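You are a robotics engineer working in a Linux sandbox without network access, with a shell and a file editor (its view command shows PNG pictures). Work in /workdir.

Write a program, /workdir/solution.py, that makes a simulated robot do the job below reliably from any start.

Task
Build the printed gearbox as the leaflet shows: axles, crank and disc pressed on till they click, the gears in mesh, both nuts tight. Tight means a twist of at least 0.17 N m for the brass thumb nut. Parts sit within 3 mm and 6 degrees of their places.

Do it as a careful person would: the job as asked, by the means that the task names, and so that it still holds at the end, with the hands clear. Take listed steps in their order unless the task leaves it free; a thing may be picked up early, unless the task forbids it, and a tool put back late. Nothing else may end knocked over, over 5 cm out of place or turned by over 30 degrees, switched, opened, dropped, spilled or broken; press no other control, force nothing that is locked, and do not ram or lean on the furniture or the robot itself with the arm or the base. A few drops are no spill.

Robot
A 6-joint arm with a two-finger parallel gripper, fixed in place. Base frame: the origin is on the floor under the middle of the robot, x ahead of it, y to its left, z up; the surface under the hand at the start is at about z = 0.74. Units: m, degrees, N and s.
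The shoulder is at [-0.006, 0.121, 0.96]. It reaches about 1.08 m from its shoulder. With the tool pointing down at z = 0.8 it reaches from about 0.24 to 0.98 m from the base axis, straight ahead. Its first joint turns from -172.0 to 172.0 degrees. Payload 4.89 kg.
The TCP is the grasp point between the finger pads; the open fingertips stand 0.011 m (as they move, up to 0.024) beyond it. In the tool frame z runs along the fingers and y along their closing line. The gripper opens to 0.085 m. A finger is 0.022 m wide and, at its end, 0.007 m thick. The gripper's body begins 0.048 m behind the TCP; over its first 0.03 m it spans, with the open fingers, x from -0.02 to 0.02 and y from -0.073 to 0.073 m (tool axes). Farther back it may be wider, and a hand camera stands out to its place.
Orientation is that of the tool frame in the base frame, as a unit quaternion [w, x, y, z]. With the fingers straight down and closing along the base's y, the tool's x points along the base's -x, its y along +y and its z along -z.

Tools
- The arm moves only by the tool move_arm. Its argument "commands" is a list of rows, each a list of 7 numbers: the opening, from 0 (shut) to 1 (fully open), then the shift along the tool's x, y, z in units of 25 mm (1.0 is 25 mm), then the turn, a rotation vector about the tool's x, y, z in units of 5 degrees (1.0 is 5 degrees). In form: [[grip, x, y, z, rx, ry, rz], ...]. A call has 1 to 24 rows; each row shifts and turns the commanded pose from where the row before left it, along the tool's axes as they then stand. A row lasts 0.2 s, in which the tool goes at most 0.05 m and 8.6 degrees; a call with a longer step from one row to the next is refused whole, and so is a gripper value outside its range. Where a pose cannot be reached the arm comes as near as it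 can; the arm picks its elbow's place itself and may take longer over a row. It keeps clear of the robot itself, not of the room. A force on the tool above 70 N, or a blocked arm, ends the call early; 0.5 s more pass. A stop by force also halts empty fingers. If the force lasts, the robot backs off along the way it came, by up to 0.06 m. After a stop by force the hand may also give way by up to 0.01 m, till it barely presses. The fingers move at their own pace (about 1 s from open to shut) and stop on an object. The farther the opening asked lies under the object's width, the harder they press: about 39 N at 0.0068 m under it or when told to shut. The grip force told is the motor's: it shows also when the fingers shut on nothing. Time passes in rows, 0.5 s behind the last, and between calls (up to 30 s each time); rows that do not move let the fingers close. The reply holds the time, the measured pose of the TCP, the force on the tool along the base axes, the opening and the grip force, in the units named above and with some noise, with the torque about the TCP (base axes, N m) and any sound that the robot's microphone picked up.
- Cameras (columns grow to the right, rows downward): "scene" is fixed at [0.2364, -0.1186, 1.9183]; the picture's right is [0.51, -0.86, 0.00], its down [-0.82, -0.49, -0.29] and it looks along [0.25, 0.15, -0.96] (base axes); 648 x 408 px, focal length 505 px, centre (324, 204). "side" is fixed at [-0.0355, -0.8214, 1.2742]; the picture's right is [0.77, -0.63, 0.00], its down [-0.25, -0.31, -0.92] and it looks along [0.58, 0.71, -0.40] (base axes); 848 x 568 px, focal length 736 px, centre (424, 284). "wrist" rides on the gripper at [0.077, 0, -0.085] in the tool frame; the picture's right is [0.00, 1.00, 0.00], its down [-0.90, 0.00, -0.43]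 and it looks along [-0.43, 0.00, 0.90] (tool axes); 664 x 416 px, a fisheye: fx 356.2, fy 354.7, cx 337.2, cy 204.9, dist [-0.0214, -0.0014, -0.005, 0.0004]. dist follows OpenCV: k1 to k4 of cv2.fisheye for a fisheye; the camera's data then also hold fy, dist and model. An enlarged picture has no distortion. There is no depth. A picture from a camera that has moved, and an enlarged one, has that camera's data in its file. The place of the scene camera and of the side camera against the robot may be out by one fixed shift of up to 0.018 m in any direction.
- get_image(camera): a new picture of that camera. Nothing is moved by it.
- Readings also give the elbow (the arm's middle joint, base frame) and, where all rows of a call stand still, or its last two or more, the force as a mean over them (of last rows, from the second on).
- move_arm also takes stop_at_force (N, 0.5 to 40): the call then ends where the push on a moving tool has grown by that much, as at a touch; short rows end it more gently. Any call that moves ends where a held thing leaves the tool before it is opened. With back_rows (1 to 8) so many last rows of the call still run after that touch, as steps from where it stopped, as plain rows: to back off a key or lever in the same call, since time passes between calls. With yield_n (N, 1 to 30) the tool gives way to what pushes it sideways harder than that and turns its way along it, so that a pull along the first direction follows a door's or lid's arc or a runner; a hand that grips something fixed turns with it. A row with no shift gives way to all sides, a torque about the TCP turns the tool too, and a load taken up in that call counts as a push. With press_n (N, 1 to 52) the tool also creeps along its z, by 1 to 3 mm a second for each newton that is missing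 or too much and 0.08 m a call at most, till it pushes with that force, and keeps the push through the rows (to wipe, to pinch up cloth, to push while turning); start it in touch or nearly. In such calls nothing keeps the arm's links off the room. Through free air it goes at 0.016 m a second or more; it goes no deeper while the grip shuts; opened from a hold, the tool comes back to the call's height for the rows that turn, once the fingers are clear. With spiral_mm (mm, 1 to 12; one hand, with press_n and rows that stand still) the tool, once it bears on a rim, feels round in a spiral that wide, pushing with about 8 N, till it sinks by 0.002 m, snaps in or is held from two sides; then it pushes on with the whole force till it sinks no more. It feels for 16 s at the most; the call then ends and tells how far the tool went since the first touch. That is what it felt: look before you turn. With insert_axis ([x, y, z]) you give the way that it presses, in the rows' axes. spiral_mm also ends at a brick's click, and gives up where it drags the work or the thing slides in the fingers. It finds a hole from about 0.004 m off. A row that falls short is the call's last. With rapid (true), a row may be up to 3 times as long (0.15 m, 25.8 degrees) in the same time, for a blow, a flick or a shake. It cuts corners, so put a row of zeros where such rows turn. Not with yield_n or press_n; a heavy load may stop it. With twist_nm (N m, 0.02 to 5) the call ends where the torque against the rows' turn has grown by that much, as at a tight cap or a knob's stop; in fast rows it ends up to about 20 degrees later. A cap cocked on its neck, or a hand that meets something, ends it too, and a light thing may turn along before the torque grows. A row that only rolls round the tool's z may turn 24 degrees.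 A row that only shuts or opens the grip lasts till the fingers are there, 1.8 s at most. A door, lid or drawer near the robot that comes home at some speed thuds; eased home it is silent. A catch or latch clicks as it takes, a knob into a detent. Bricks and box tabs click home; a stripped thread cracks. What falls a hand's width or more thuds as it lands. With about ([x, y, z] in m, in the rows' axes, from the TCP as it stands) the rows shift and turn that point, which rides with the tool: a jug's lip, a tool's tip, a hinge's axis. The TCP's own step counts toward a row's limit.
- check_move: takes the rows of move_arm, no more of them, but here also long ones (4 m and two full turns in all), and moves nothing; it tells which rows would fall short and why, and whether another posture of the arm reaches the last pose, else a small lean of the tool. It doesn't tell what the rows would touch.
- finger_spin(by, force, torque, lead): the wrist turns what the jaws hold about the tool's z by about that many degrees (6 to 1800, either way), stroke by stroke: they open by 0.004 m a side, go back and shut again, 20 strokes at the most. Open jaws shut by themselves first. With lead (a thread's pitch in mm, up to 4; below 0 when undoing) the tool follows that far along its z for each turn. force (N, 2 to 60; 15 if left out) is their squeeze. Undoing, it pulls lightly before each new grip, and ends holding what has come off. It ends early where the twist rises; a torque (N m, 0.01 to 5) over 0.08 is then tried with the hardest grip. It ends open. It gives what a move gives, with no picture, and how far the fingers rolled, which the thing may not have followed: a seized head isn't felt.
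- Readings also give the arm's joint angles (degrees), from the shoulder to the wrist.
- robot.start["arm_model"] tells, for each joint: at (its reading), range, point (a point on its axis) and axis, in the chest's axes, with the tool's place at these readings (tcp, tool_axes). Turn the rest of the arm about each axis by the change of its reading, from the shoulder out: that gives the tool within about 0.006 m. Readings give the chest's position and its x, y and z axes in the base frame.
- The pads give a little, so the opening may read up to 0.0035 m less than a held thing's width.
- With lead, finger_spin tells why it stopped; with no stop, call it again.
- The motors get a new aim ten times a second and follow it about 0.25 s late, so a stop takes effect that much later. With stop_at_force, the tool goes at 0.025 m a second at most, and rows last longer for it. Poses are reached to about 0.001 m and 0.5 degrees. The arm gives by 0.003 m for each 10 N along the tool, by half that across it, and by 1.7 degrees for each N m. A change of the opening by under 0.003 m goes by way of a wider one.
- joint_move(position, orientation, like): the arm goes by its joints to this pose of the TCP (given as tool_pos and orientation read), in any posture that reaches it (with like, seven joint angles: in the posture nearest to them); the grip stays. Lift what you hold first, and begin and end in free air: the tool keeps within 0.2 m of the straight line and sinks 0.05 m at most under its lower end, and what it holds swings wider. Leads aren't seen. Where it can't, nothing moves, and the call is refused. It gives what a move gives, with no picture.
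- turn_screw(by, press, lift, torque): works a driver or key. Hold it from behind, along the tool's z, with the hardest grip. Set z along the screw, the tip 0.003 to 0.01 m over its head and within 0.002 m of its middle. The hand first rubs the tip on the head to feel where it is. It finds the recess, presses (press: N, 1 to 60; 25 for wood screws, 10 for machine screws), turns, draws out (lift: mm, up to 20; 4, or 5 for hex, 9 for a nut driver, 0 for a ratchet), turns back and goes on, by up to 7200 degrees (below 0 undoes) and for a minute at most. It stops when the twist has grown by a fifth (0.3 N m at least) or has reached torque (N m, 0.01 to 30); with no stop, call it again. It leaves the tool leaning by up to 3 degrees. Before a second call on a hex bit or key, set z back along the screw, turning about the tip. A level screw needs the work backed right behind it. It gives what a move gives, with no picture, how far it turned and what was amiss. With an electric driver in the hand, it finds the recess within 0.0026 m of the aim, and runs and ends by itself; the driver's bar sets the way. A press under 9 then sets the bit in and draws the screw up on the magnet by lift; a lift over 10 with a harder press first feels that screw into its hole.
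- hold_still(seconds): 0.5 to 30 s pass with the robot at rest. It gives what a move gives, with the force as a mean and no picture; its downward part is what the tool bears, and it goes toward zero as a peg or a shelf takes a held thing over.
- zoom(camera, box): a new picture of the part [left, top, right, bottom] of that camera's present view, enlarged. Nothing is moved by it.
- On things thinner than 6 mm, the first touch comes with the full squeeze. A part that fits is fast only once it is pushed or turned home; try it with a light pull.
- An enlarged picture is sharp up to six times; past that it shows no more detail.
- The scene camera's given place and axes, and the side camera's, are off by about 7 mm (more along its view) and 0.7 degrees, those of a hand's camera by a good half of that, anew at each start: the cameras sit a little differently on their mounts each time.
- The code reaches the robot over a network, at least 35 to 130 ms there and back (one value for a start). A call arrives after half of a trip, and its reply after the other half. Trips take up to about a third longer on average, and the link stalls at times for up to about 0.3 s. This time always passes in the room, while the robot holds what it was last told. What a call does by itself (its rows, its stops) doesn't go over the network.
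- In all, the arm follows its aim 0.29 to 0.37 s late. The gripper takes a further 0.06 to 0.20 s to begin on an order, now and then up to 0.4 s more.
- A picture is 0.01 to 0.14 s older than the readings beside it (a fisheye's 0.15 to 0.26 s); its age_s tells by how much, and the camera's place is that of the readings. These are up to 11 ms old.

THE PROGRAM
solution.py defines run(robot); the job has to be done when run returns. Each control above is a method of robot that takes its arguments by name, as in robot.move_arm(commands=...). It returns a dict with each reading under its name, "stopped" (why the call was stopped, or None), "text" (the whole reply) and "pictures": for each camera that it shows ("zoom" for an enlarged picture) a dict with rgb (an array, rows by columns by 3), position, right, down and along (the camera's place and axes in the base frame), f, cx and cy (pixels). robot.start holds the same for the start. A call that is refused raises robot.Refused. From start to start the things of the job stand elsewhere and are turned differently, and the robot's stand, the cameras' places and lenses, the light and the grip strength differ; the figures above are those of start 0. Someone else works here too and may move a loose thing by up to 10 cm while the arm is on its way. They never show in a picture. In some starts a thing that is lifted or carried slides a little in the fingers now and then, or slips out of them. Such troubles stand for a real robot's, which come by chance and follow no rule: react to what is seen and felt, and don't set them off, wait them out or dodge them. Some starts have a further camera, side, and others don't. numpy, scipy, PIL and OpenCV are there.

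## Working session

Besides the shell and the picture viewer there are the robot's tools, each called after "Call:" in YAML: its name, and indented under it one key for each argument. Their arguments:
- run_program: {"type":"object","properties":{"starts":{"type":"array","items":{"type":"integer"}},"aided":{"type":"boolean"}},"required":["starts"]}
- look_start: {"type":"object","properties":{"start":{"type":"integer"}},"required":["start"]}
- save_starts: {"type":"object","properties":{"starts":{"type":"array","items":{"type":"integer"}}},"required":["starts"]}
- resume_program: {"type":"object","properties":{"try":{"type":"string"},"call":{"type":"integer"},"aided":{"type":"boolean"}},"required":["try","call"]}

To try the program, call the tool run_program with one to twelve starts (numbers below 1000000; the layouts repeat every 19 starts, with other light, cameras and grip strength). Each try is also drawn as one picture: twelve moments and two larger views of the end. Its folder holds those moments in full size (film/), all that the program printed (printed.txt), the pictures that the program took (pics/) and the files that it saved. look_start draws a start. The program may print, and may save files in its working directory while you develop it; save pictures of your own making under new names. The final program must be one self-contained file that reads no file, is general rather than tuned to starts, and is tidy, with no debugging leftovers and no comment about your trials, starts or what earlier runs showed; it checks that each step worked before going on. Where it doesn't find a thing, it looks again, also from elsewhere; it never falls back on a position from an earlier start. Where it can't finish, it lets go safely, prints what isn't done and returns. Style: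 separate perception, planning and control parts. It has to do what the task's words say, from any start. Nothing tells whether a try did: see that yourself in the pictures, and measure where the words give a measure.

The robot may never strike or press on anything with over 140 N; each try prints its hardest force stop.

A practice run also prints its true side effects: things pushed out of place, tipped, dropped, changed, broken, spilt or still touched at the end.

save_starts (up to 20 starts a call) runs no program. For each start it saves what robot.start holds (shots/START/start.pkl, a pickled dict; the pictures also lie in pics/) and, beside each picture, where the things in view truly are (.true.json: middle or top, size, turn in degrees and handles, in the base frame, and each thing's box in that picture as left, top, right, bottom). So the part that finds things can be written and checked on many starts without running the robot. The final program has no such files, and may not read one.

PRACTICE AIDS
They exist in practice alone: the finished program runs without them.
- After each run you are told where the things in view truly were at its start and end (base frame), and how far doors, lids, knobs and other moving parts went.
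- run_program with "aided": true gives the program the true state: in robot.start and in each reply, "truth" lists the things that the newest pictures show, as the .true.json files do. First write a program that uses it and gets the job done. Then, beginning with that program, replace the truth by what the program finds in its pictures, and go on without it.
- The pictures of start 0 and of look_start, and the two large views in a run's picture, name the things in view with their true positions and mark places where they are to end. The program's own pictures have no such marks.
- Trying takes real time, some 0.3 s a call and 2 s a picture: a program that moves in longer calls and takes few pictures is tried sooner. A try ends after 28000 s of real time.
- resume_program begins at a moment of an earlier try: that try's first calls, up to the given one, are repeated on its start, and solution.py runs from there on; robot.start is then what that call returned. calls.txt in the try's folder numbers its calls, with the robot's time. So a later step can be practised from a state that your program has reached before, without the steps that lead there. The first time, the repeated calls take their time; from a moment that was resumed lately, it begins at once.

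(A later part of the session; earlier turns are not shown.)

```bash
cd /workdir; cat src/a_head.py src/b_models.py src/d_find.py
```

```text
"""Builds the printed gearbox in the order of its leaflet.

Geometry    solid models of the parts, the fixtures and the hand
Perception  the hand camera finds things by colour and fits the models to their edges
Planning    reach, clearance, viewpoints and grips
Control     motions of the arm, and the picking and fitting of the parts

Lengths are in metres unless they are marked MM; angles are in degrees.
"""
import re
from collections import Counter
from contextlib import suppress
from copy import copy
from dataclasses import dataclass, field
from functools import cached_property, lru_cache
from itertools import combinations, islice, product

import cv2
import numpy as np
from scipy.optimize import least_squares, minimize
from scipy.spatial.transform import Rotation

MM = 0.001
UP = np.array([0.0, 0.0, 1.0])


# ======================================================================== the parts and the fixtures (mm)

def bore(radius, height):
    return [(cylinder(radius), height, 1), (cylinder(radius), 0, -1)]


def sleeve(name, colour, height, hole):
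    return Model(name, colour, [cylinder(9, 0, height, bevels=(0.5, 0.5))], bore(hole, height), tips=(90,))


def double_gear(colour):
    faces = [(cylinder(9.7), 18, 1), (cylinder(23.4), 9, 1), (cylinder(23.4), 0, -1)]
    return Model(f"{colour} gear", colour, [Cog(26, 0, 9), Cog(12, 9, 18)], bore(4.3, 18) + faces, 180, (147, 180))


def gear_with_tube(name, colour, teeth, wheel, height, tip):
    solids = [Cog(teeth, 0, wheel), cylinder(8.9, wheel, height, bevels=(0, 0.9))]
    return Model(name, colour, solids, bore(4.2, height), 360 / teeth, (tip,))


PITCH, STUD, DECK = 38.8, 104.2, 22
AXLE_X = [(k - 1.5) * PITCH for k in range(4)]

BASE = Model("base", "black",
             [block(119, 39.5, 0, 8), block(116, 33, 8, DECK)]
             + [cylinder(3, DECK, 90, (x, 0), bevels=(0, 1)) for x in (-STUD, STUD)],
             [(cylinder(4.2, centre=(x, 0)), DECK, 1) for x in AXLE_X] + [(block(30, 5.5, centre=(-75, -26)), DECK, 1)], 360)
AXLE = Model("axle", "steel", [cylinder(4, 0, 70, bevels=(1.4, 1.4))], bore(2.8, 70), tips=(90,))
SHORT = sleeve("short spacer", "white", 9, 4.4)
MEDIUM = sleeve("medium spacer", "yellow", 18, 4.4)
LONG = sleeve("long spacer", "purple", 27, 4.4)
PILLAR = sleeve("pillar", "black", 46, 3.5)
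NUT = Model("thumb nut", "yellow", [cylinder(12.3, 0, 11.5)], bore(3.4, 11.5), tips=(90,))
PINION = gear_with_tube("pinion", "orange", 12, 18, 66, 96)
BLUE, GREEN = double_gear("blue"), double_gear("green")
RED = gear_with_tube("output gear", "red", 26, 9, 39, 122)
BAR = Model("bridge bar", "teal", [block(116, 15, 0, 8)],
            [(cylinder(radius, centre=(side * x, 0)), z, facing) for x, radius in ((STUD, 3.75), (58.2, 9.75), (19.4, 4.65))
             for side in (-1, 1) for z, facing in ((8, 1), (0, -1))], 180)
CRANK = Model("crank", "orange", [cylinder(13, 0, 15), block(28.4, 7.7, 15, 21, (4.8, 0)), cylinder(7.7, 15, 21, (33.2, 0)),
                                  cylinder(6, 21, 40, (33.2, 0), bevels=(0, 1.3))], [], 360)
DISC = Model("disc", "red", [cylinder(13, 0, 15), cylinder(26, 15, 24)], tips=(49, 180))
REVERSIBLE = (AXLE, SHORT, MEDIUM, LONG, PILLAR, NUT, BAR)
TURNING = (PINION, BLUE, GREEN, RED, CRANK)
PARTS = (BAR, RED, DISC, PINION, CRANK, BLUE, GREEN, LONG, MEDIUM, NUT, SHORT, PILLAR, AXLE)


def tray(name, *fittings):
    rims = [block(2.5, 144, 6, 11, (x, 0)) for x in (-107, 107)] + [block(109.5, 2.5, 6, 11, (0, y)) for y in (-141.5, 141.5)]
    return Model(name, "grey", [block(109.5, 144, 0, 6), *rims, *fittings], period=360)


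AXLE_TRAY = tray("axle tray", block(11, 105, 6, 21.5, (68, 0)), *(cylinder(3, 6, 18, (0, y)) for y in (50, 100)))
BAR_TRAY = tray("bar tray", *(block(20, 4, 6, 18, (85, y)) for y in (-81, 81)))
LEAFLET = Model("leaflet", "cream", [block(151, 213, -3, 0, (151, 0))], [(block(24, 74.5, centre=(46, -122.5)), 0, 1)], 360)
LEANING_BACK = frame(axes=rotation((0, -60, 0)))
BAR_REST = 12 * MM    # the height of the blocks on which the bar lies in its tray
RACK_PLACES = [(68, y, 6) for y in (-90, -30, 30, 90)]


# ======================================================================== the hand (mm, tool frame)

WIDEST = 85 * MM


def fingertip(gap):
    """How far beyond the TCP the fingertips stand at an opening."""
    link = 57.15 * MM
    return 24 * MM - link + np.sqrt(link ** 2 - (gap / 2 - 6 * MM) ** 2)


@lru_cache(maxsize=None)
def hand_model(gap_mm):
    inner, tip = gap_mm / 2, fingertip(gap_mm * MM) / MM
    solids = [block(20, 45, -90, -62), cylinder(42, -190, -85)]
    for side in (-1, 1):
        for half_x, near, far, low, high in ((11, inner, inner + 7, tip - 38, tip),
                                             (8, inner + 7, inner + 13, tip - 38, tip - 6),
                                             (20, inner + 1, inner + 16, tip - 60, tip - 38),
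                                             (14, inner + 16, inner + 32, tip - 60, tip - 43),
                                             (20, min(inner, inner / 2 + 4), max(inner + 32, 62), -95, tip - 58)):
            solids.append(block(half_x, (far - near) / 2, low, high, (0, side * (near + far) / 2)))
    return Model("hand", "black", solids)


HOUSING = Model("camera and its bracket", "black", [block(20, 20, -122, -78, (82, 0)), block(16, 8, -135, -105, (52, 0)),
                                                    block(14, 26, -135, -88, (-50, 0)), cylinder(46, -200, -150)])


def silhouette(view, thing):
    mask = np.zeros(view.rgb.shape[:2], np.uint8)
    for solid in thing.model.solids:
        cv2.fillConvexPoly(mask, cv2.convexHull(view.project(apply(thing.pose, solid.shell)).round().astype(np.int32)), 1)
    return mask


def colouring(views, thing):
    """How well (0 to 1) a thing shows with its outline filled by its colour, in the best of the views."""
    filled = 0.35 if thing.model is SHORT else 0.6
    return max(min(1.0, cv2.mean(view.colours[thing.model.colour].view(np.uint8), silhouette(view, thing))[0] / filled)
               * min(1.0, view.shows(thing.cloud[::3]).mean() / 0.7) for view in views)


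def best_views(views, point, count=3):
    """The views that show a point, the sharpest first."""
    return sorted((view for view in views if view.shows(point[None])[0]), key=lambda view: view.pixel(point))[:count]


def find_bench(view, table):
    """The bench's frame, told by the bridge bar: x points away from the robot. None if the bar does not show whole."""
    for pixels in view.patches(BAR.colour):
        points = view.at_height(pixels, table + 0.025)[:, :2]
        (x, y), sides, angle = cv2.minAreaRect(points.astype(np.float32))
        if 0.21 < max(sides) < 0.26 and 0.02 < min(sides) < 0.06:
            yaw = angle + 90 * (sides[0] > sides[1])
            return frame((x, y, table), heading((x, y)) + wrap(yaw - heading((x, y)), 180))
    return None


def find_fixture(views, guess, reach, rise=0):
    """A large thing within reach of where it is expected, and up to some millimetres higher or lower."""
    near = sorted(views, key=lambda view: length(view.eye - guess.middle))[:4]
    for turns, reach, step in ((range(-8, 9, 2), reach, 4 * MM), (np.arange(-3, 3.1, 0.5), 12 * MM, 1.5 * MM)):
        trials = [guess.at(turned(guess.pose, UP * turn, guess.position)) for turn in turns]
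        guess = search(near, trials, grid(reach, step), step)
    return refine(near, guess, (2, 2, rise, 0, 0, 1), (2 + rise) * MM)


def brightness(views, points):
    """The middle brightness of each point among the views that show it."""
    flat = points.reshape(-1, 3)
    levels = [np.ma.array(view.sample(view.features, view.project(points))[..., 0].ravel(), mask=~view.shows(flat))
              for view in views]
    levels = np.ma.median(np.ma.array(levels), axis=0)
    return levels.filled(np.ma.median(levels)).reshape(points.shape[:2])


def find_base(views, bench):
    """The base is the darkest oblong on the bench; its label tells its ends apart."""
    cell = 5 * MM
    xs, ys = (np.arange(low, high, cell) for low, high in BENCH_TOP)
    points = apply(bench, np.stack(np.meshgrid(xs, ys, [DECK * MM]), -1)[:, :, 0])
    plan = brightness(views, points).astype(np.float32)
    window = np.stack(np.meshgrid(*[np.arange(-28, 29) * cell] * 2, [0]), -1)[:, :, 0]
    yaws, responses = np.arange(0, 180, 4), []
    for yaw in yaws:
        local = apply(frame(yaw=-yaw), window)
        strips = [block(116, half, centre=(0, y)).distance(local) < 0 for half, y in ((33, 0), (8, 52), (8, -52))]
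        deck, *sides = (cv2.filter2D(plan, -1, strip / strip.sum(), borderType=cv2.BORDER_REPLICATE) for strip in strips)
        responses.append(np.minimum(*sides) - deck)
    responses, fits = np.array(responses), []
    for _ in range(4):
        turn, row, column = np.unravel_index(responses.argmax(), responses.shape)
        place = points[row, column]
        responses[:, length(points - place) < 0.08] = 0
        guess = Thing(BASE, frame(place - UP * DECK * MM, heading(bench[:3, 0]) + yaws[turn]))
        fits.append(find_fixture(views, guess, 0.02, rise=4))
    base = max(fits, key=lambda fit: fit.match)
    label = np.array([[(x, -26, DECK) for x in range(-100, -49, 5)]]) * MM
    ends = [base.at(base.pose @ frame(yaw=turn)) for turn in (0, 180)]
    return max(ends, key=lambda end: brightness(views, apply(end.pose, label)).mean())


def resting(model, tip, yaw, point):
    """A part tipped and turned so, lying or standing with its bulk over a point of a surface."""
    axes = rotation(UP * yaw) @ rotation((0, tip, 0))
    cloud = model.cloud @ axes.T
    return Thing(model, frame(point - np.r_[cloud[:, :2].mean(0), cloud[:, 2].min()], axes=axes))


def find_spin(views, thing):
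    """A toothed part turned about its axis till its teeth meet those in the pictures."""
    trials = [thing.at(thing.pose @ frame(yaw=turn)) for turn in np.arange(0, thing.model.period, 1.5)]
    return search(views, trials, np.zeros((1, 3)), 0.3 * MM)


def fit_part(views, model, tip, point):
    """The best fit of a part that rests near a point."""
    toothed = isinstance(model.solids[0], Cog)
    step = 1.5 * MM if model.radius < 0.03 else 3 * MM
    if tip % 180 == 0 and (toothed or not model.period):
        yaws = (0, 3.5, 7, 10.5) if toothed else (0,)
    else:
        yaws = np.arange(0, 360, np.degrees(2.5 * step / max(model.radius, model.height / 2)))
    trials = [resting(model, tip, yaw, point) for yaw in yaws]
    part = search(views, trials, grid(10 * MM + model.radius / 4, step), step)
    freedom = (2, 2, 0, 0, 0, 5 if len(yaws) > 1 else 0)
    part = refine(views, part, freedom)
    if toothed and part.match > 0.25:
        part = refine(views, find_spin(views[:2], part), freedom, MM)
    if model is not AXLE or tip:
        part.match *= colouring(views, part)
    return part


def unexplained(view, model):
    """For each pixel: 1 where the part's colour shows and no known part explains it, below 0 where it is missing."""
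    merit = np.where(view.colours[model.colour], 1, -1).astype(np.float32)
    for thing in view.blockers:
        if thing.model in PARTS and (thing.middle - view.eye) @ view.pose[:3, 2] > 0.03:
            covered = silhouette(view, thing) > 0
            merit[covered] = 0 if thing.model.colour == model.colour else np.maximum(merit[covered], -0.3)
    return merit


def fit_anyhow(views, model, point, floor):
    """A part near a point, whichever way it lies: its outline is fitted to its colour, and then its edges."""
    merits = [unexplained(view, model) * view.pixel(point) ** 2 / model.radius ** 2 for view in views]

    def moved(numbers, part):
        return part.at(shifted(turned(part.pose, numbers[3:] * 15, part.middle), numbers[:3] * 6 * MM))

    def misfit(part):
        masks = [silhouette(view, part) for view in views]
        sunk = max(0.0, floor - min(apply(part.pose, solid.shell)[:, 2].min() for solid in model.solids))
        return sunk / (4 * MM) - sum(cv2.mean(merit, mask)[0] * cv2.countNonZero(mask) for merit, mask in zip(merits, masks))

    turns = Rotation.random(600 if model in (BAR, CRANK) else 150, random_state=0).as_matrix()
    starts = [Thing(model, frame(point - axes @ model.cloud.mean(0), axes=axes)) for axes in turns]
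    fits = []
    for start in sorted(starts, key=misfit)[:6]:
        part = moved(minimize(lambda numbers: misfit(moved(numbers, start)), np.zeros(6), method="Nelder-Mead",
                              options={"initial_simplex": np.eye(7, 6), "maxfev": 220}).x, start)
        for trial in (part, part.reversed()):
            if model in REVERSIBLE and tilt(trial.pose) > 90:
                continue
            for reach in (3 * MM, 1.5 * MM):
                trial = find_spin(views, trial) if isinstance(model.solids[0], Cog) else trial
                trial = refine(views, trial, (2, 2, 2, 6, 6, 6), reach)
            trial.match *= colouring(views, trial)
            fits.append(trial)
    return max(fits, key=lambda fit: fit.match)


def refit(views, part, reach=3 * MM):
    """A resting part fitted anew, close to where it was."""
    spin = 5 if part.model.period or tilt(part.pose) > 15 else 0
    return refine(views, search(views, [part], grid(reach, 0.7 * MM), 0.7 * MM), (2, 2, 0, 0, 0, spin))


def fit_in_hand(view, part, tool, way, reach, pivot=None):
    """A held part that may have slid along a direction and, if a pivot is given, swung about it between the pads."""
    across, fit, swung = tool[:3, 1], slide(view, [part], way, -reach, reach), False
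    if pivot is not None:
        trials = [part.at(turned(part.pose, across * swing, pivot)) for swing in range(-30, 31, 2)]
        other = slide(view, trials, way, -reach, reach)
        swung = other.match > 1.3 * fit.match
        fit = other if swung else fit
    fit = refine([view], fit, (0.3, 1, 0, 0, swung, 0), MM, np.array([way, across, np.cross(way, across)]).T)
    return refine([view], fit, (0, 0.3, 0, 0, 0, 3), MM, tool[:3, :3]) if part.model.period else fit


def fit_on_pin(view, model, base, place, span):
    """A part on its pin, anywhere from its place up to `span` higher."""
    turns = (0,) if model is BAR else np.arange(0, model.period or 1, 1.5 if model.period < 360 else 3)
    part = slide(view, [Thing(model, base.pose @ frame(place, turn)) for turn in turns], UP, -2 * MM, span)
    return refine([view], part, (0.15, 0.15, 1, 0, 0, 3 * bool(model.period)), 1.5 * MM)


def clear(thing, other):
    """Whether two things can both be where they were fitted."""
    apart = length(other.middle - thing.middle)
    return apart > 0.2 or apart > 7 * MM and other.distance(thing.cloud).min() > -1.5 * MM


def clusters(points, width):
    """The middles of the groups that the points form, the largest group first."""
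    points, middles = np.reshape(points, (-1, 3)), []
    while len(points):
        near = length(points[:, None] - points) < width
        group = near[near.sum(1).argmax()]
        middles.append(points[group].mean(0))
        points = points[~group]
    return middles


def blots(view, model, level):
    """The middle pixels of the patches that have the colour of a part, and about its size if they lie at a level."""
    size = 2 * model.radius * max(model.height, min(model.radius, 0.03))
    for pixels in view.patches(model.colour) + (view.patches("black") if model is SHORT else []):
        point = view.at_height(pixels.mean(0), level)
        if 0.15 < len(pixels) * view.pixel(point) ** 2 / size < 4 and length(point - view.eye) < 0.55:
            yield pixels.mean(0)


def distinct(fits):
    """The best of the fits, without those that claim the room of a better one."""
    kept = []
    for fit in sorted(fits, key=lambda fit: -fit.match):
        if all(clear(fit, other) for other in kept):
            kept.append(fit)
    return kept


class Bench:
    """What stands where: the fixtures, the base with the parts fitted to it, and the loose parts."""

    def __init__(self, pose):
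        self.pose, self.trays, self.base, self.fitted, self.loose = pose, [], None, [], []
        self.leaflet = Thing(LEAFLET, pose @ frame((0.095, 0.28, 0)) @ LEANING_BACK)

    @property
    def table(self):
        return self.pose[2, 3]

    @property
    def assembly(self):
        return [part.at(self.base.pose @ part.pose) for part in self.fitted]

    @property
    def framework(self):
        """The base and those fitted parts that do not turn, as one thing."""
        parts = [part for part in self.fitted if part.model not in TURNING]
        solids = [solid.moved(part.position) for part in parts for solid in part.model.solids]
        marks = [(solid.moved(part.position), z + part.position[2] / MM, side) for part in parts for solid, z, side in part.model.marks]
        return Thing(Model("frame", "black", BASE.solids + solids, BASE.marks + marks, 360), self.base.pose)

    @property
    def missing(self):
        """How many of each kind of part are neither fitted nor known to lie about."""
        return Counter(step.model for step in STEPS[len(self.fitted):]) - Counter(part.model for part in self.loose)

    @property
    def fixed(self):
        return [self.leaflet, *self.trays, *[self.base] * (self.base is not None), *self.assembly]

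    def find_fixtures(self, views):
        self.leaflet = find_fixture(views, Thing(LEAFLET, self.pose @ frame((0.095, 0.28, 0)) @ LEANING_BACK), 0.13)
        self.trays = [find_fixture(views, Thing(model, self.pose @ frame(place)), 0.06)
                      for model, place in ((AXLE_TRAY, (-0.082, 0.59, 0)), (BAR_TRAY, (-0.082, 0, 0)))]

    def follow_base(self, view):
        """Fits the base anew, since it stands loose; tells whether the picture shows it."""
        wheels = view.behind(part for part in self.assembly if part.model in TURNING)
        work = refine([wheels], self.framework, (1, 1, 0, 0, 0, 0.5))
        if work.match < 0.55:
            trials = [work.at(work.pose @ frame(yaw=turn)) for turn in np.arange(-4, 4.1, 0.5)]
            other = refine([wheels], search([wheels], trials, grid(12 * MM, MM), MM), (1, 1, 0, 0, 0, 0.5))
            work = other if other.match > work.match + 0.1 else work
        if work.match > 0.4:
            self.base = refine([view.behind(self.assembly)], self.base.at(work.pose), (0.3, 0.3, 0, 0, 0, 0.2), MM)
        return work.match > 0.4

    def support(self, point):
        """The point of the table, a tray or the base's deck that lies under a point."""
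        floors = [(tray, tray.model.solids[0]) for tray in self.trays] + [(self.base, BASE.solids[1])]
        heights = [floor.high for thing, floor in floors if floor.distance(apply(inverse(thing.pose), point)) < 0]
        return np.r_[point[:2], self.table + max(heights, default=0.0)]

    def bears(self, part):
        """Whether a part rests plainly on the ground, or the bar on its blocks."""
        rise = part.footing[2] - self.support(part.footing)[2]
        return abs(tilt(part.pose) - part.tip) < 1 and min(abs(rise), abs(rise - BAR_REST)) < 0.5 * MM

    def holds(self, point):
        low, high = np.array(BENCH_TOP).T
        local = apply(inverse(self.pose), point)[:2]
        return (local > low).all() and (local < high).all()

    def spots(self, views, model, tip):
        """Points at which a resting part may be, those seen most often first."""
        found, height = [], resting(model, tip, 0, np.zeros(3)).cloud[:, 2].mean()
        for view in views:
            for pixel in blots(view, model, self.table + height):
                point = view.at_height(pixel, self.support(view.at_height(pixel, self.table + height))[2] + height)
                if self.holds(point) and view.shows(point[None])[0]:
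                    found.append(point)
        return clusters(found, 8 * MM + model.radius / 4)

    def crossings(self, views, model):
        """Points at any height at which two views show a part's colour, and no known thing explains it."""
        levels, width = self.table + np.arange(4, 110, 2)[:, None] * MM, 5 * MM + model.radius / 4
        rays = [(view, view.at_height(pixel, levels)) for view in views for pixel in blots(view, model, self.table + 0.03)]
        found = []
        for (view, ray), (other, other_ray) in combinations(rays, 2):
            gaps = length(ray - other_ray)
            if view is not other and gaps.min() < width:
                found.append((ray + other_ray)[gaps.argmin()] / 2)
        return [point for point in clusters(found, 2 * width) if self.holds(point)
                and all(thing.distance(point)[0] > MM for thing in self.fixed + self.loose)]

    def racked_axles(self, views):
        for place in RACK_PLACES:
            axle = Thing(AXLE, self.trays[0].pose @ frame(np.array(place) * MM))
            near = best_views(views, apply(axle.pose, UP * AXLE.height))
            if near:
                yield refine(near, search(near, [axle], grid(4 * MM, MM), MM), (1, 1, 0, 0, 0, 0))

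    def new_among(self, fits):
        """The likely fits that leave room for each other and for all known things, the best first."""
        return distinct(fit for fit in fits if fit.match > LIKELY and all(clear(fit, part) for part in self.assembly + self.loose)
                        and (fit.model is AXLE and not fit.tip
                             or all(thing.distance(fit.cloud).min() > -3.5 * MM for thing in (self.base, *self.trays))))

    def resting_parts(self, views):
        """Fits for the missing parts, as they stand or lie; the search for a kind ends when enough of it are sure."""
        views, missing = [view.behind(self.fixed) for view in views], self.missing
        fits = list(self.racked_axles(views) if missing[AXLE] else ())
        models, sure = [model for model in PARTS if missing[model]], self.new_among(fit for fit in fits if fit.match > SURE)
        ways = [(model, 0) for model in models if model is not AXLE] + [(model, tip) for model in models for tip in model.tips]
        for model, tip in ways:
            for point in self.spots(views, model, tip):
                if sum(fit.model is model for fit in sure) >= missing[model]:
                    break
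                around = [part for part in sure + self.loose if length(part.middle - point) < 0.1 + part.model.radius]
                near, ground = best_views([view.behind(around) for view in views], point), self.support(point)
                if near and all(part.distance(point)[0] > 3 * MM for part in around):
                    fits += [fit_part(near, model, tip, ground + UP * rise) for rise in ((0, BAR_REST) if model is BAR else (0,))]
                    if max(fit.match for fit in fits[-2:]) > SURE:
                        sure = self.new_among(fit for fit in fits if fit.match > SURE)
        return self.new_among(fits)

    def stray_parts(self, views):
        """Fits for the missing parts where they lean or lie on other things."""
        views = [view.behind(self.fixed + self.loose) for view in views]
        return self.new_among(self.fit_anyhow(sorted(views, key=lambda view: length(view.eye - point))[:4], model, point)
                              for model in self.missing for point in self.crossings(views, model)[:5])

    def fit_anyhow(self, views, model, point):
        """A part near a point in any pose; if it may as well be resting on the ground, it is taken to."""
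        part = fit_anyhow(views, model, point, self.table)
        rests = fit_part(views, model, part.tip, self.support(part.footing))
        return rests if rests.match > part.match - 0.07 and (part.tip or model is not AXLE) else part

    def drop_absent(self, views):
        """Forgets the loose parts that the views should show and do not, and tells where they were."""
        absent = []
        for part in self.loose:
            around = self.fixed + [other for other in self.loose if other is not part]
            near = [view.behind(around) for view in views if length(view.eye - part.middle) < 0.4]
            near = [view for view in near if view.shows(part.cloud[::4]).mean() > 0.8]
            if near and refit(near, part).match < 0.22:
                absent.append(part)
        self.loose = [part for part in self.loose if part not in absent]
        return [part.middle for part in absent]
```

```bash
cd /workdir; cat src/e_arm.py src/e_plan.py
```

```text
# ======================================================================== planning

def hand_axes(yaw, pitch=0.0):
    """Tool axes that point down, leaning by `pitch` about the closing line; the camera looks towards `yaw`."""
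    return rotation(UP * yaw) @ np.diag([-1.0, 1.0, -1.0]) @ rotation((0, pitch, 0))


@dataclass
class Posture:
    swivel: float       # the first joint
    roll: float         # the last joint
    stretch: float      # the share of its full length that the arm spans
    reach: float        # the distance of the wrist from the first joint's axis
    skew: float         # how far the tool leans out of the arm's plane
    wrist: np.ndarray   # the middles of the three wrist joints

    def possible(self, slack=0.0):
        return (0.185 - 0.005 * slack < self.stretch < 0.982 + 0.006 * slack and self.reach > 0.2 and abs(self.roll) < 170 + 2 * slack
                and abs(self.swivel) < 165 and abs(self.skew) < 60)


class Kinematics:
    """Closed-form postures of the arm, with the elbow up as it starts."""

    def __init__(self, start):
        model = start["arm_model"]
        points, side = np.array(model["point"]), np.array(model["axis"][1])
        self.origin = points[0] + start["chest position"]
        offsets = (points - points[0]) @ side
        flat = points - offsets[:, None] * side
        self.upper_arm, self.forearm = length(flat[3] - flat[1]), length(flat[4] - flat[3])
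        self.offset, self.wrist_width = offsets[6], offsets[6] - offsets[4]
        self.wrist_length, self.hand_length = length(flat[6] - flat[5]) / np.sqrt(2), length(model["tcp"] - points[6])
        self.hand_length += self.wrist_length

    def posture(self, pose):
        along = pose[:3, 2]
        outer = pose[:3, 3] - along * self.hand_length
        away = outer - self.origin
        swivel = heading(away) - np.degrees(np.arcsin(min(1.0, self.offset / (length(away[:2]) + 1e-9))))
        side = direction(swivel + 90)
        link = np.cross(side, along)
        link /= length(link) + 1e-9
        middle = outer + link * self.wrist_length
        roll = np.degrees(np.arctan2(np.cross(link, pose[:3, 0]) @ along, link @ pose[:3, 0]))
        inner = middle - side * self.wrist_width
        stretch = length(middle - side * self.offset - self.origin) / (self.upper_arm + self.forearm)
        skew = np.degrees(np.arcsin(side @ along))
        return Posture(swivel, roll, stretch, length(away[:2]), skew, np.array([outer, middle, inner]))

    def blend(self, start, goal, step=45 * MM):
        """Poses on the way to the goal: round the first joint, with the last one turning evenly within its range."""
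        first, last = self.posture(start), self.posture(goal)
        spin = (last.swivel - last.roll) - (first.swivel - first.roll)
        lean = rotation_vector((rotation(UP * spin) @ start[:3, :3]).T @ goal[:3, :3])
        ends = np.array([(heading(away), length(away[:2]), away[2]) for away in np.array([start, goal])[:, :3, 3] - self.origin])

        def between(share):
            angle, radius, z = ends[0] + (ends[1] - ends[0]) * share
            pose = frame(self.origin + direction(angle) * radius + UP * z,
                         axes=rotation(UP * spin * share) @ start[:3, :3] @ rotation(lean * share))
            return pose @ frame(yaw=first.roll + (last.roll - first.roll) * share - self.posture(pose).roll)

        count = 1
        while True:
            poses = [between(share) for share in np.linspace(0, 1, count + 1)]
            steps = [inverse(before) @ after for before, after in zip(poses, poses[1:])]
            excess = max(max(length(one[:3, 3]) / step, length(rotation_vector(one)) / 8) for one in steps)
            if excess <= 1.001:
                return poses[1:]
            count = int(np.ceil(count * excess))

    def drawn_in(self, pose, by=0.0):
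        """The pose brought nearer to the robot by at least so much, and till it is within reach."""
        inward = -direction(heading(pose[:3, 3] - self.origin))
        pose = shifted(pose, inward * np.clip(self.posture(pose).reach - 0.35, 0, by))
        while self.posture(pose).stretch > 0.982 and self.posture(pose).reach > 0.35:
            pose = shifted(pose, inward * 5 * MM)
        return pose


class Space:
    """The things that the hand has to keep clear of."""

    def __init__(self, kinematics, table, things):
        self.kinematics, self.table, self.things = kinematics, table, things
        self.points = np.vstack([thing.cloud for thing in things] + [np.zeros((0, 3))])

    def keep_near(self, point, reach):
        self.points = self.points[length(self.points - point) < reach]

    def room(self, pose, gap, load=None, above=-np.inf):
        """The least distance of the hand, the wrist and a load from the table and from what stands `above` a level."""
        hand, wrist = hand_model(round(gap / MM)), self.kinematics.posture(pose).wrist
        points = self.points[self.points[:, 2] > above]
        local = apply(inverse(pose), points)
        near = local[(abs(local[:, :2]) < (0.13, 0.11)).all(1) & (local[:, 2] < 0.05) & (local[:, 2] > -0.22)]
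        high = points[points[:, 2] > wrist[:, 2].min() - 0.09]
        gaps = [hand.distance(near), HOUSING.distance(near) - 3 * MM, length(high[:, None] - wrist).ravel() - 0.07]
        if above < self.table:
            corners = apply(pose, np.vstack([hand.corners, HOUSING.corners]))
            gaps += [corners[:, 2] - self.table, wrist[:, 2] - 0.07 - self.table]
        if load is not None:
            near = local[length(local - load.middle) < load.model.radius + load.model.height + 0.02]
            gaps.append(load.model.distance(apply(inverse(load.pose), near)))
        return np.concatenate(gaps + [[0.03]]).min()

    def level_to_pass(self, start, goal, width):
        """The top of the highest thing, the leaflet aside, near the way between two poses."""
        track = np.array([pose[:2, 3] for pose in [start, *self.kinematics.blend(start, goal)]])
        tops = [self.table]
        for thing in self.things:
            if thing.model is not LEAFLET and length(track - thing.middle[:2]).min() < thing.model.radius + width:
                tops.append(thing.cloud[:, 2].max())
        return max(tops)

    def route(self, start, goal, gap, load=None):
        """Poses that lead to the goal, if possible up, over everything and down; None if there is no clear way."""
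        corners = hand_model(round(gap / MM)).corners
        if load is not None:
            corners = np.vstack([corners, load.cloud])
        level = self.level_to_pass(start, goal, 0.12 if load is None else 0.08 + load.model.radius) + 0.02
        given = min(self.room(start, gap, load), self.room(goal, gap, load)) - MM

        def raised(pose, extra, inward):
            lack = level + extra - apply(pose, corners)[:, 2].min()
            return self.kinematics.drawn_in(shifted(pose, UP * max(0, lack)), inward)

        def leaving(pose, manner, extra, inward):
            """The stops from a pose to the height of travel: straight up, aslant, or first back along the fingers."""
            first = (raised(pose, extra, 0), pose, pose @ frame(-UP * 0.1))[manner]
            return [pose, first, raised(first if manner == 2 else pose, extra, inward)]

        def legs(stops, step):
            return [self.kinematics.blend(here, there, step) for here, there in zip(stops, stops[1:]) if not np.allclose(here, there)]

        detours = ((0, 0), (0.04, 0), (0, 0.1), (0.05, 0.2), (0.1, 0.3), (0.1, 0.5), (-0.1, 0.1))
        for least, (out, down), detour in product((8 * MM, 3 * MM), sorted(product(range(3), repeat=2), key=max), detours):
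            stops = leaving(start, out, *detour) + leaving(goal, down, *detour)[::-1]
            if all(self.kinematics.posture(pose).possible(slack=2) and self.room(pose, gap, load) > min(least, given)
                   for leg in legs(stops, 15 * MM) for pose in leg):
                return [pose for leg in legs(stops, 45 * MM) for pose in (*leg, leg[-1])]
        return None

    def lookout(self, target, distance, yaw, pitch=0.0, roll=0.0, bearing=25.0):
        """The pose from which the camera has the target at a distance, `bearing` degrees off the tool's z."""
        axes = hand_axes(yaw, pitch) @ rotation((roll, 0, 0))
        sight = rotation((0, -bearing, 0)) @ UP * distance
        return frame(target - axes @ (CAMERA_ON_TOOL[:3, 3] + sight), axes=axes)

    def free(self, pose, gap=WIDEST):
        return self.kinematics.posture(pose).possible() and self.room(pose, gap) > 20 * MM

    def viewpoints(self, target, distance, yaw, bearing=25.0, blockers=()):
        """Free poses with a clear sight of the target, those nearest to the wish first."""
        choices = product((1, 1.25, 1.55, 2), range(-180, 180, 20), (0, -10, 10, -20, 20, -30, 30))
        for far, turn, pitch in sorted(choices, key=lambda c: c[0] * 3 + abs(c[1]) / 60 + abs(c[2]) / 14):
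            pose = self.lookout(target, distance * far, yaw + turn, pitch, bearing=bearing)
            eye = apply(pose, CAMERA_ON_TOOL[:3, 3])
            if self.free(pose) and not any(thing.hides(target[None], eye)[0] for thing in blockers):
                yield pose


@dataclass
class Hold:
    """Where the pads bear on a part (mm): their distance, the stretch of its axis, and the level of the fingertips."""
    width: float
    zone: tuple
    level: float
    yaws: tuple = tuple(range(0, 360, 15))
    x: float = 0


BY_SMALL_WHEEL, BY_BIG_WHEEL = Hold(27.4, (9, 18), 10, tuple(range(15, 360, 30))), Hold(56, (0, 9), -2)
HOLDS = {AXLE: [Hold(8, (10, 70), 45)], SHORT: [Hold(18, (0, 9), 1.5)], MEDIUM: [Hold(18, (0, 18), 4)],
         LONG: [Hold(18, (0, 27), 13)], PILLAR: [Hold(18, (0, 46), 30)], NUT: [Hold(24.6, (0, 11.5), 2)],
         PINION: [Hold(17.8, (18, 66), 46)], RED: [Hold(17.8, (9, 39), 20), BY_BIG_WHEEL],
         BLUE: [BY_SMALL_WHEEL, BY_BIG_WHEEL], GREEN: [BY_SMALL_WHEEL, BY_BIG_WHEEL],
         BAR: [Hold(30, (0, 8), -2, (0, 180))], DISC: [Hold(52, (15, 24), 12)],
         CRANK: [Hold(26, (0, 15), 2, (0, 180)), Hold(12, (21, 40), 24, x=33.2)]}


@dataclass
class Step:
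    """A part's place (mm): along the base, the height of its foot over the deck, and the height at which it enters."""
    model: Model
    x: float
    seat: float
    entry: float = 56
    loose: float = 0    # how far above its seat it comes to rest before it is pressed or screwed home
    clicks: bool = False

    @property
    def place(self):
        return np.array([self.x, 0, DECK + self.seat]) * MM

    def __str__(self):
        return f"the {self.model.name} at x = {self.x:.0f} mm"


STEPS = [*(Step(AXLE, x, -14, 0, 2, True) for x in AXLE_X),
         Step(SHORT, AXLE_X[1], 0), Step(MEDIUM, AXLE_X[2], 0), Step(LONG, AXLE_X[3], 0),
         Step(PINION, AXLE_X[0], 0), Step(BLUE, AXLE_X[1], 9), Step(GREEN, AXLE_X[2], 18), Step(RED, AXLE_X[3], 27),
         Step(PILLAR, -STUD, 0, 68), Step(PILLAR, STUD, 0, 68), Step(MEDIUM, AXLE_X[1], 27), Step(SHORT, AXLE_X[2], 36),
         Step(BAR, 0, 46, 68), Step(NUT, -STUD, 54, 68, 6), Step(NUT, STUD, 54, 68, 6),
         Step(CRANK, AXLE_X[0], 56, 66, 5, True), Step(DISC, AXLE_X[3], 56, 66, 5, True)]
DRIVEN_BY = {BLUE: PINION, GREEN: BLUE, RED: GREEN}
TOOTH = 360 / 26
HOVER = 80 * MM      # the height over the deck at which a part is lined up
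SEATED = 2.5 * MM    # how high a part may seem to be in a picture and yet be in its place


@dataclass
class Grip:
    part: Thing
    pose: np.ndarray
    width: float
    opening: float
    direct: bool    # whether the part can go to its place without being set down first
    cost: float


def upright_pitch(held):
    """The lean of the tool at which the part in the hand stands upright."""
    return float(np.degrees(np.arctan2(held.pose[0, 2], -held.pose[2, 2])))


def lowest(pose, gap):
    """The height of the lowest point of the hand, with a margin for the camera."""
    return min(apply(pose, hand_model(round(gap / MM)).corners)[:, 2].min(), apply(pose, HOUSING.corners)[:, 2].min() - 4 * MM)


def alike(pose, other):
    """Whether the fingers stand about the same way in two poses."""
    local = inverse(pose) @ other
    return length(local[:3, 3]) < 12 * MM and abs(local[1, 1]) > 0.9 and local[2, 2] > 0.95


def setting(held, width):
    """How best to set a part down, upright or an axle flat: the cost, the tool's lean, and its height over the table."""
    options = []
    for tip in range(-180, 180, 5):
        pitch = wrap(upright_pitch(held) + tip)
        if abs(pitch) < 66:
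            pose, amiss = frame(axes=hand_axes(0, pitch)), abs(abs(tip) - 90 * (held.model is AXLE))
            part, hand = -apply(pose, held.cloud)[:, 2].min(), 1.2 * MM - lowest(pose, width)
            options.append((amiss / 8 + max(0, hand - part) / (2 * MM) + max(0, abs(pitch) - 50) / 10, pitch, max(part, hand)))
    return min(options)


class Planner:
    """Chooses grips, and the poses of the hand at a part's place, from what is known of the bench."""

    def __init__(self, kinematics, bench):
        self.kinematics, self.bench = kinematics, bench
        self.failed = []    # poses of the tool at which a grip did not work

    def space(self, *extra, without=None):
        loose = [part for part in self.bench.loose if part is not without]
        return Space(self.kinematics, self.bench.table, [*self.bench.fixed, *loose, *extra])

    def reaches(self, pose, rise, slack=0):
        return all(self.kinematics.posture(shifted(pose, UP * z)).possible(slack) for z in (0, rise))

    def wanted_yaw(self, model):
        """The turn that a part should have on the base, and the period after which it is as good again."""
        if model in DRIVEN_BY:
            driver = next(part for part in self.bench.fitted if part.model is DRIVEN_BY[model])
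            return TOOTH / 2 - driver.yaw * 12 / 26, TOOTH
        return 0, model.period if model in (BAR, CRANK) else 0

    def seated(self, held, step, yaw):
        """The pose of the tool, turned about so, at which the part in the hand is in its place."""
        base, (wanted, period) = self.bench.base, self.wanted_yaw(step.model)
        pose = frame(axes=hand_axes(yaw, upright_pitch(held)))
        if period:
            pose = frame(yaw=wrap(base.yaw + wanted - held.at(pose @ held.pose).yaw, period)) @ pose
        return shifted(pose, apply(base.pose, step.place) - apply(pose, held.position))

    def seating(self, held, width, step, slack=0):
        """The best such pose, with the fingers across the base if they can be; None if there is none."""
        space, options = self.space(), []
        for turn in sorted(range(0, 360, 15), key=lambda turn: abs(wrap(turn, 180))):
            pose = self.seated(held, step, self.bench.base.yaw + turn)
            roll = abs(self.kinematics.posture(pose).roll)
            if self.reaches(pose, HOVER - step.seat * MM, slack) and roll < (140 if step.model is NUT else 163) + 4 * slack:
                floor = pose[2, 3] - fingertip(width) - 12 * MM
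                room = min(space.room(pose, gap, above=floor) for gap in (width, width + 10 * MM))
                if room > -slack * MM and lowest(pose, width) > self.bench.table + 10 * MM:
                    options.append((abs(wrap(turn, 180)) / 30 + roll / 180 + max(0, 1 - room / (3 * MM)), len(options), pose))
            if options and min(options)[0] < abs(wrap(turn, 180)) / 30:
                break
        return min(options)[2] if options else None

    def pushing(self, point, height):
        """Poses of the shut hand, straight above a point, from which it can press on it."""
        space = self.space()
        for turn in sorted(range(0, 360, 15), key=lambda turn: abs(wrap(turn - 90, 180))):
            pose = frame(point + UP * fingertip(0), axes=hand_axes(self.bench.base.yaw + turn))
            if self.reaches(pose, height) and space.room(pose, 0, above=point[2] + MM) > 2 * MM:
                yield shifted(pose, UP * height)

    def parking(self, held, width, near):
        """A pose of the tool that sets the part down on a free spot within easy reach; None if there is none."""
        _, pitch, height = setting(held, width)
        space, origin = self.space(), self.kinematics.origin
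        runs = [np.arange(low + 0.1, high - 0.1, 0.02) for low, high in BENCH_TOP]
        spots = [self.bench.support(apply(self.bench.pose, (x, y, 0))) for x, y in product(*runs)]
        spots = [spot for spot in spots if 0.42 < length((spot - origin)[:2]) < 0.75]
        for spot in sorted(spots, key=lambda spot: length(spot - near)):
            others = space.points[space.points[:, 2] > spot[2] + MM]
            if spot[2] > self.bench.table + 10 * MM or length((others - spot)[:, :2]).min() < held.model.radius + 0.04:
                continue
            for turn in sorted(range(-180, 180, 30), key=abs):
                pose = frame(UP * (spot[2] + height), axes=hand_axes(heading(spot - origin) + turn, pitch))
                pose = shifted(pose, (spot - apply(pose, held.middle)) * [1, 1, 0])
                if self.reaches(pose, 0.08) and space.room(pose, width + 20 * MM, above=spot[2] + MM) > 12 * MM:
                    return pose
        return None

    def grip_options(self, part):
        """Ways to take a part with their costs, the cheapest first: hold, yaw, lean, shift across, lift and spare opening."""
        axis, options = part.pose[:3, 2], []
        for rank, hold in enumerate(HOLDS[part.model]):
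            yaws = part.yaw + np.array(hold.yaws) if abs(axis[2]) > 0.96 else heading(axis) + np.array([0, 180])
            for yaw, pitch in product(yaws, (0, *(side * lean for lean in (8, 16, 24, 32, 40, 45, 50, 60) for side in (-1, 1)))):
                askew = np.degrees(np.arccos(np.clip(-hand_axes(yaw, pitch)[:, 2] @ axis, -1, 1)))
                cost = 3 * rank + askew / 10 + max(0, abs(pitch) - 45) / 5 + (2 if pitch else 0)
                options += [(cost + abs(shift) / 5 + lift / 4 + (14 - spare) / 8, hold, yaw, pitch, shift * MM, lift * MM, spare * MM)
                            for shift, lift, spare in product((0, -4, 4, -8, 8), (0, 2, 4.5, 8), (14, 7))]
        return sorted(options, key=lambda option: option[0])

    def grip(self, part, step):
        """The best grip on a part for a step, from either end if that is all the same; None if there is none."""
        around = self.space(without=part)
        around.keep_near(part.middle, 0.4)
        ends = [part, part.reversed()] if part.model in REVERSIBLE and tilt(part.pose) > 45 else [part]
        return min(filter(None, (self.best_grip(end, step, around) for end in ends)), key=lambda grip: grip.cost, default=None)

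    def best_grip(self, part, step, around):
        ground = min(self.bench.support(part.middle)[2], part.footing[2])
        itself, best, least = Space(self.kinematics, ground, [part]), None, np.inf
        for cost, hold, yaw, pitch, shift, lift, spare in self.grip_options(part):
            if cost >= least:
                break
            width, axes = hold.width * MM, hand_axes(yaw, pitch)
            first, last = max(hold.level, hold.zone[0]), hold.zone[1]
            pinch = apply(part.pose, np.array([hold.x, 0, (first + last) / 2]) * MM)
            pose = frame(pinch + axes @ (shift, 0, ((first + last) / 2 - hold.level) * MM - fingertip(width)), axes=axes)
            pose = shifted(pose, UP * (lift + max(0, ground + 1.2 * MM - lowest(pose, width))))
            held = part.at(inverse(pose) @ part.pose)
            line = apply(held.pose, [(hold.x * MM, 0, z * MM) for z in np.arange(hold.zone[0] + 0.5, hold.zone[1])])
            contact = ((abs(line[:, 0]) < 9.5 * MM) & (line[:, 2] < fingertip(width)) & (line[:, 2] > -0.015)).sum()
            cost += 2 * max(0, 1 - contact / (last - first)) + 4 * sum(alike(pose, other) for other in self.failed)
            if contact < 3 or cost >= least or not self.reaches(pose, part.model.height + 0.02):
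                continue
            room = min(around.room(pose, gap, above=ground + MM) for gap in (width + spare, width + 2 * MM))
            cost += max(0, 7 - room / MM) / 2 + abs(self.kinematics.posture(pose).roll) / 400
            if room < 0.6 * MM or cost >= least or itself.room(pose, width + 3 * MM, above=ground) < 0.2 * MM:
                continue
            way_out = min(around.room(shifted(pose, UP * z), width + spare) for z in (0.03, 0.06, 0.09))
            cost += np.clip(10 - way_out / MM, 0, 12) / 2
            plain = hold is HOLDS[part.model][0] and abs(upright_pitch(held)) < 3 and not (shift and part.model is NUT)
            direct = (plain or part.model in (AXLE, BAR)) and self.seating(held, width, step) is not None
            if not direct:
                cost += (12 if part.model is AXLE else 3) + setting(held, width)[0]
            if cost < least:
                best, least = Grip(part, pose, width, width + spare, direct, cost), cost
        return best

    def bearing_on(self, part, space):
        """Poses in which the shut fingertips bear on the top of a part, the plainest and freest first."""
        foot, cloud, options = part.footing, part.cloud, []
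        apart = length((cloud - foot)[:, :2])
        top = np.r_[foot[:2], cloud[apart < apart.min() + 4 * MM, 2].max()]
        tips = np.array([(x, y, fingertip(0)) for x, y in product((-11 * MM, 11 * MM), (-7 * MM, 7 * MM))])
        for yaw, pitch, roll in product(range(0, 360, 15), range(-50, 51, 10), range(-45, 46, 15)):
            axes = hand_axes(yaw, pitch) @ rotation((roll, 0, 0))
            corners = tips @ axes.T
            pose = frame(top - corners[corners[:, 2] < corners[:, 2].min() + MM].mean(0), axes=axes)
            if self.reaches(pose, 0.02) and space.room(pose, 0) > 2 * MM:
                options.append((np.hypot(pitch, roll) / 10 - min(space.room(pose, 0) / MM, 8), len(options), pose))
        return [pose for _, _, pose in sorted(options)]

    def dragging(self, part):
        """Such a pose, and a shift that draws the part into the open; None if there is none."""
        space, foot, ways = self.space(without=part), part.footing, []
        space.keep_near(foot, 0.4)
        others = space.points[space.points[:, 2] > foot[2] + MM]
        for way in (direction(yaw) * far for yaw, far in product(range(0, 360, 15), (0.03, 0.06))):
            gaps = [part.at(shifted(part.pose, way * share)).distance(others).min(initial=0.06) for share in np.linspace(0, 1, 9)]
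            remote = abs(length((foot + way - self.kinematics.origin)[:2]) - 0.6)
            if min(gaps) > min(gaps[0], 2 * MM) - MM and self.bench.holds(foot + 2 * way):
                ways.append((remote / 2 - gaps[-1], len(ways), way))
        for (_, _, way), pose in product(sorted(ways), self.bearing_on(part, space)[:40]):
            later = [shifted(pose, way * share) for share in (0.25, 0.5, 0.75, 1)]
            if all(self.reaches(other, 0.02) and space.room(other, 0) > 2 * MM for other in later):
                return pose, way
        return None
```

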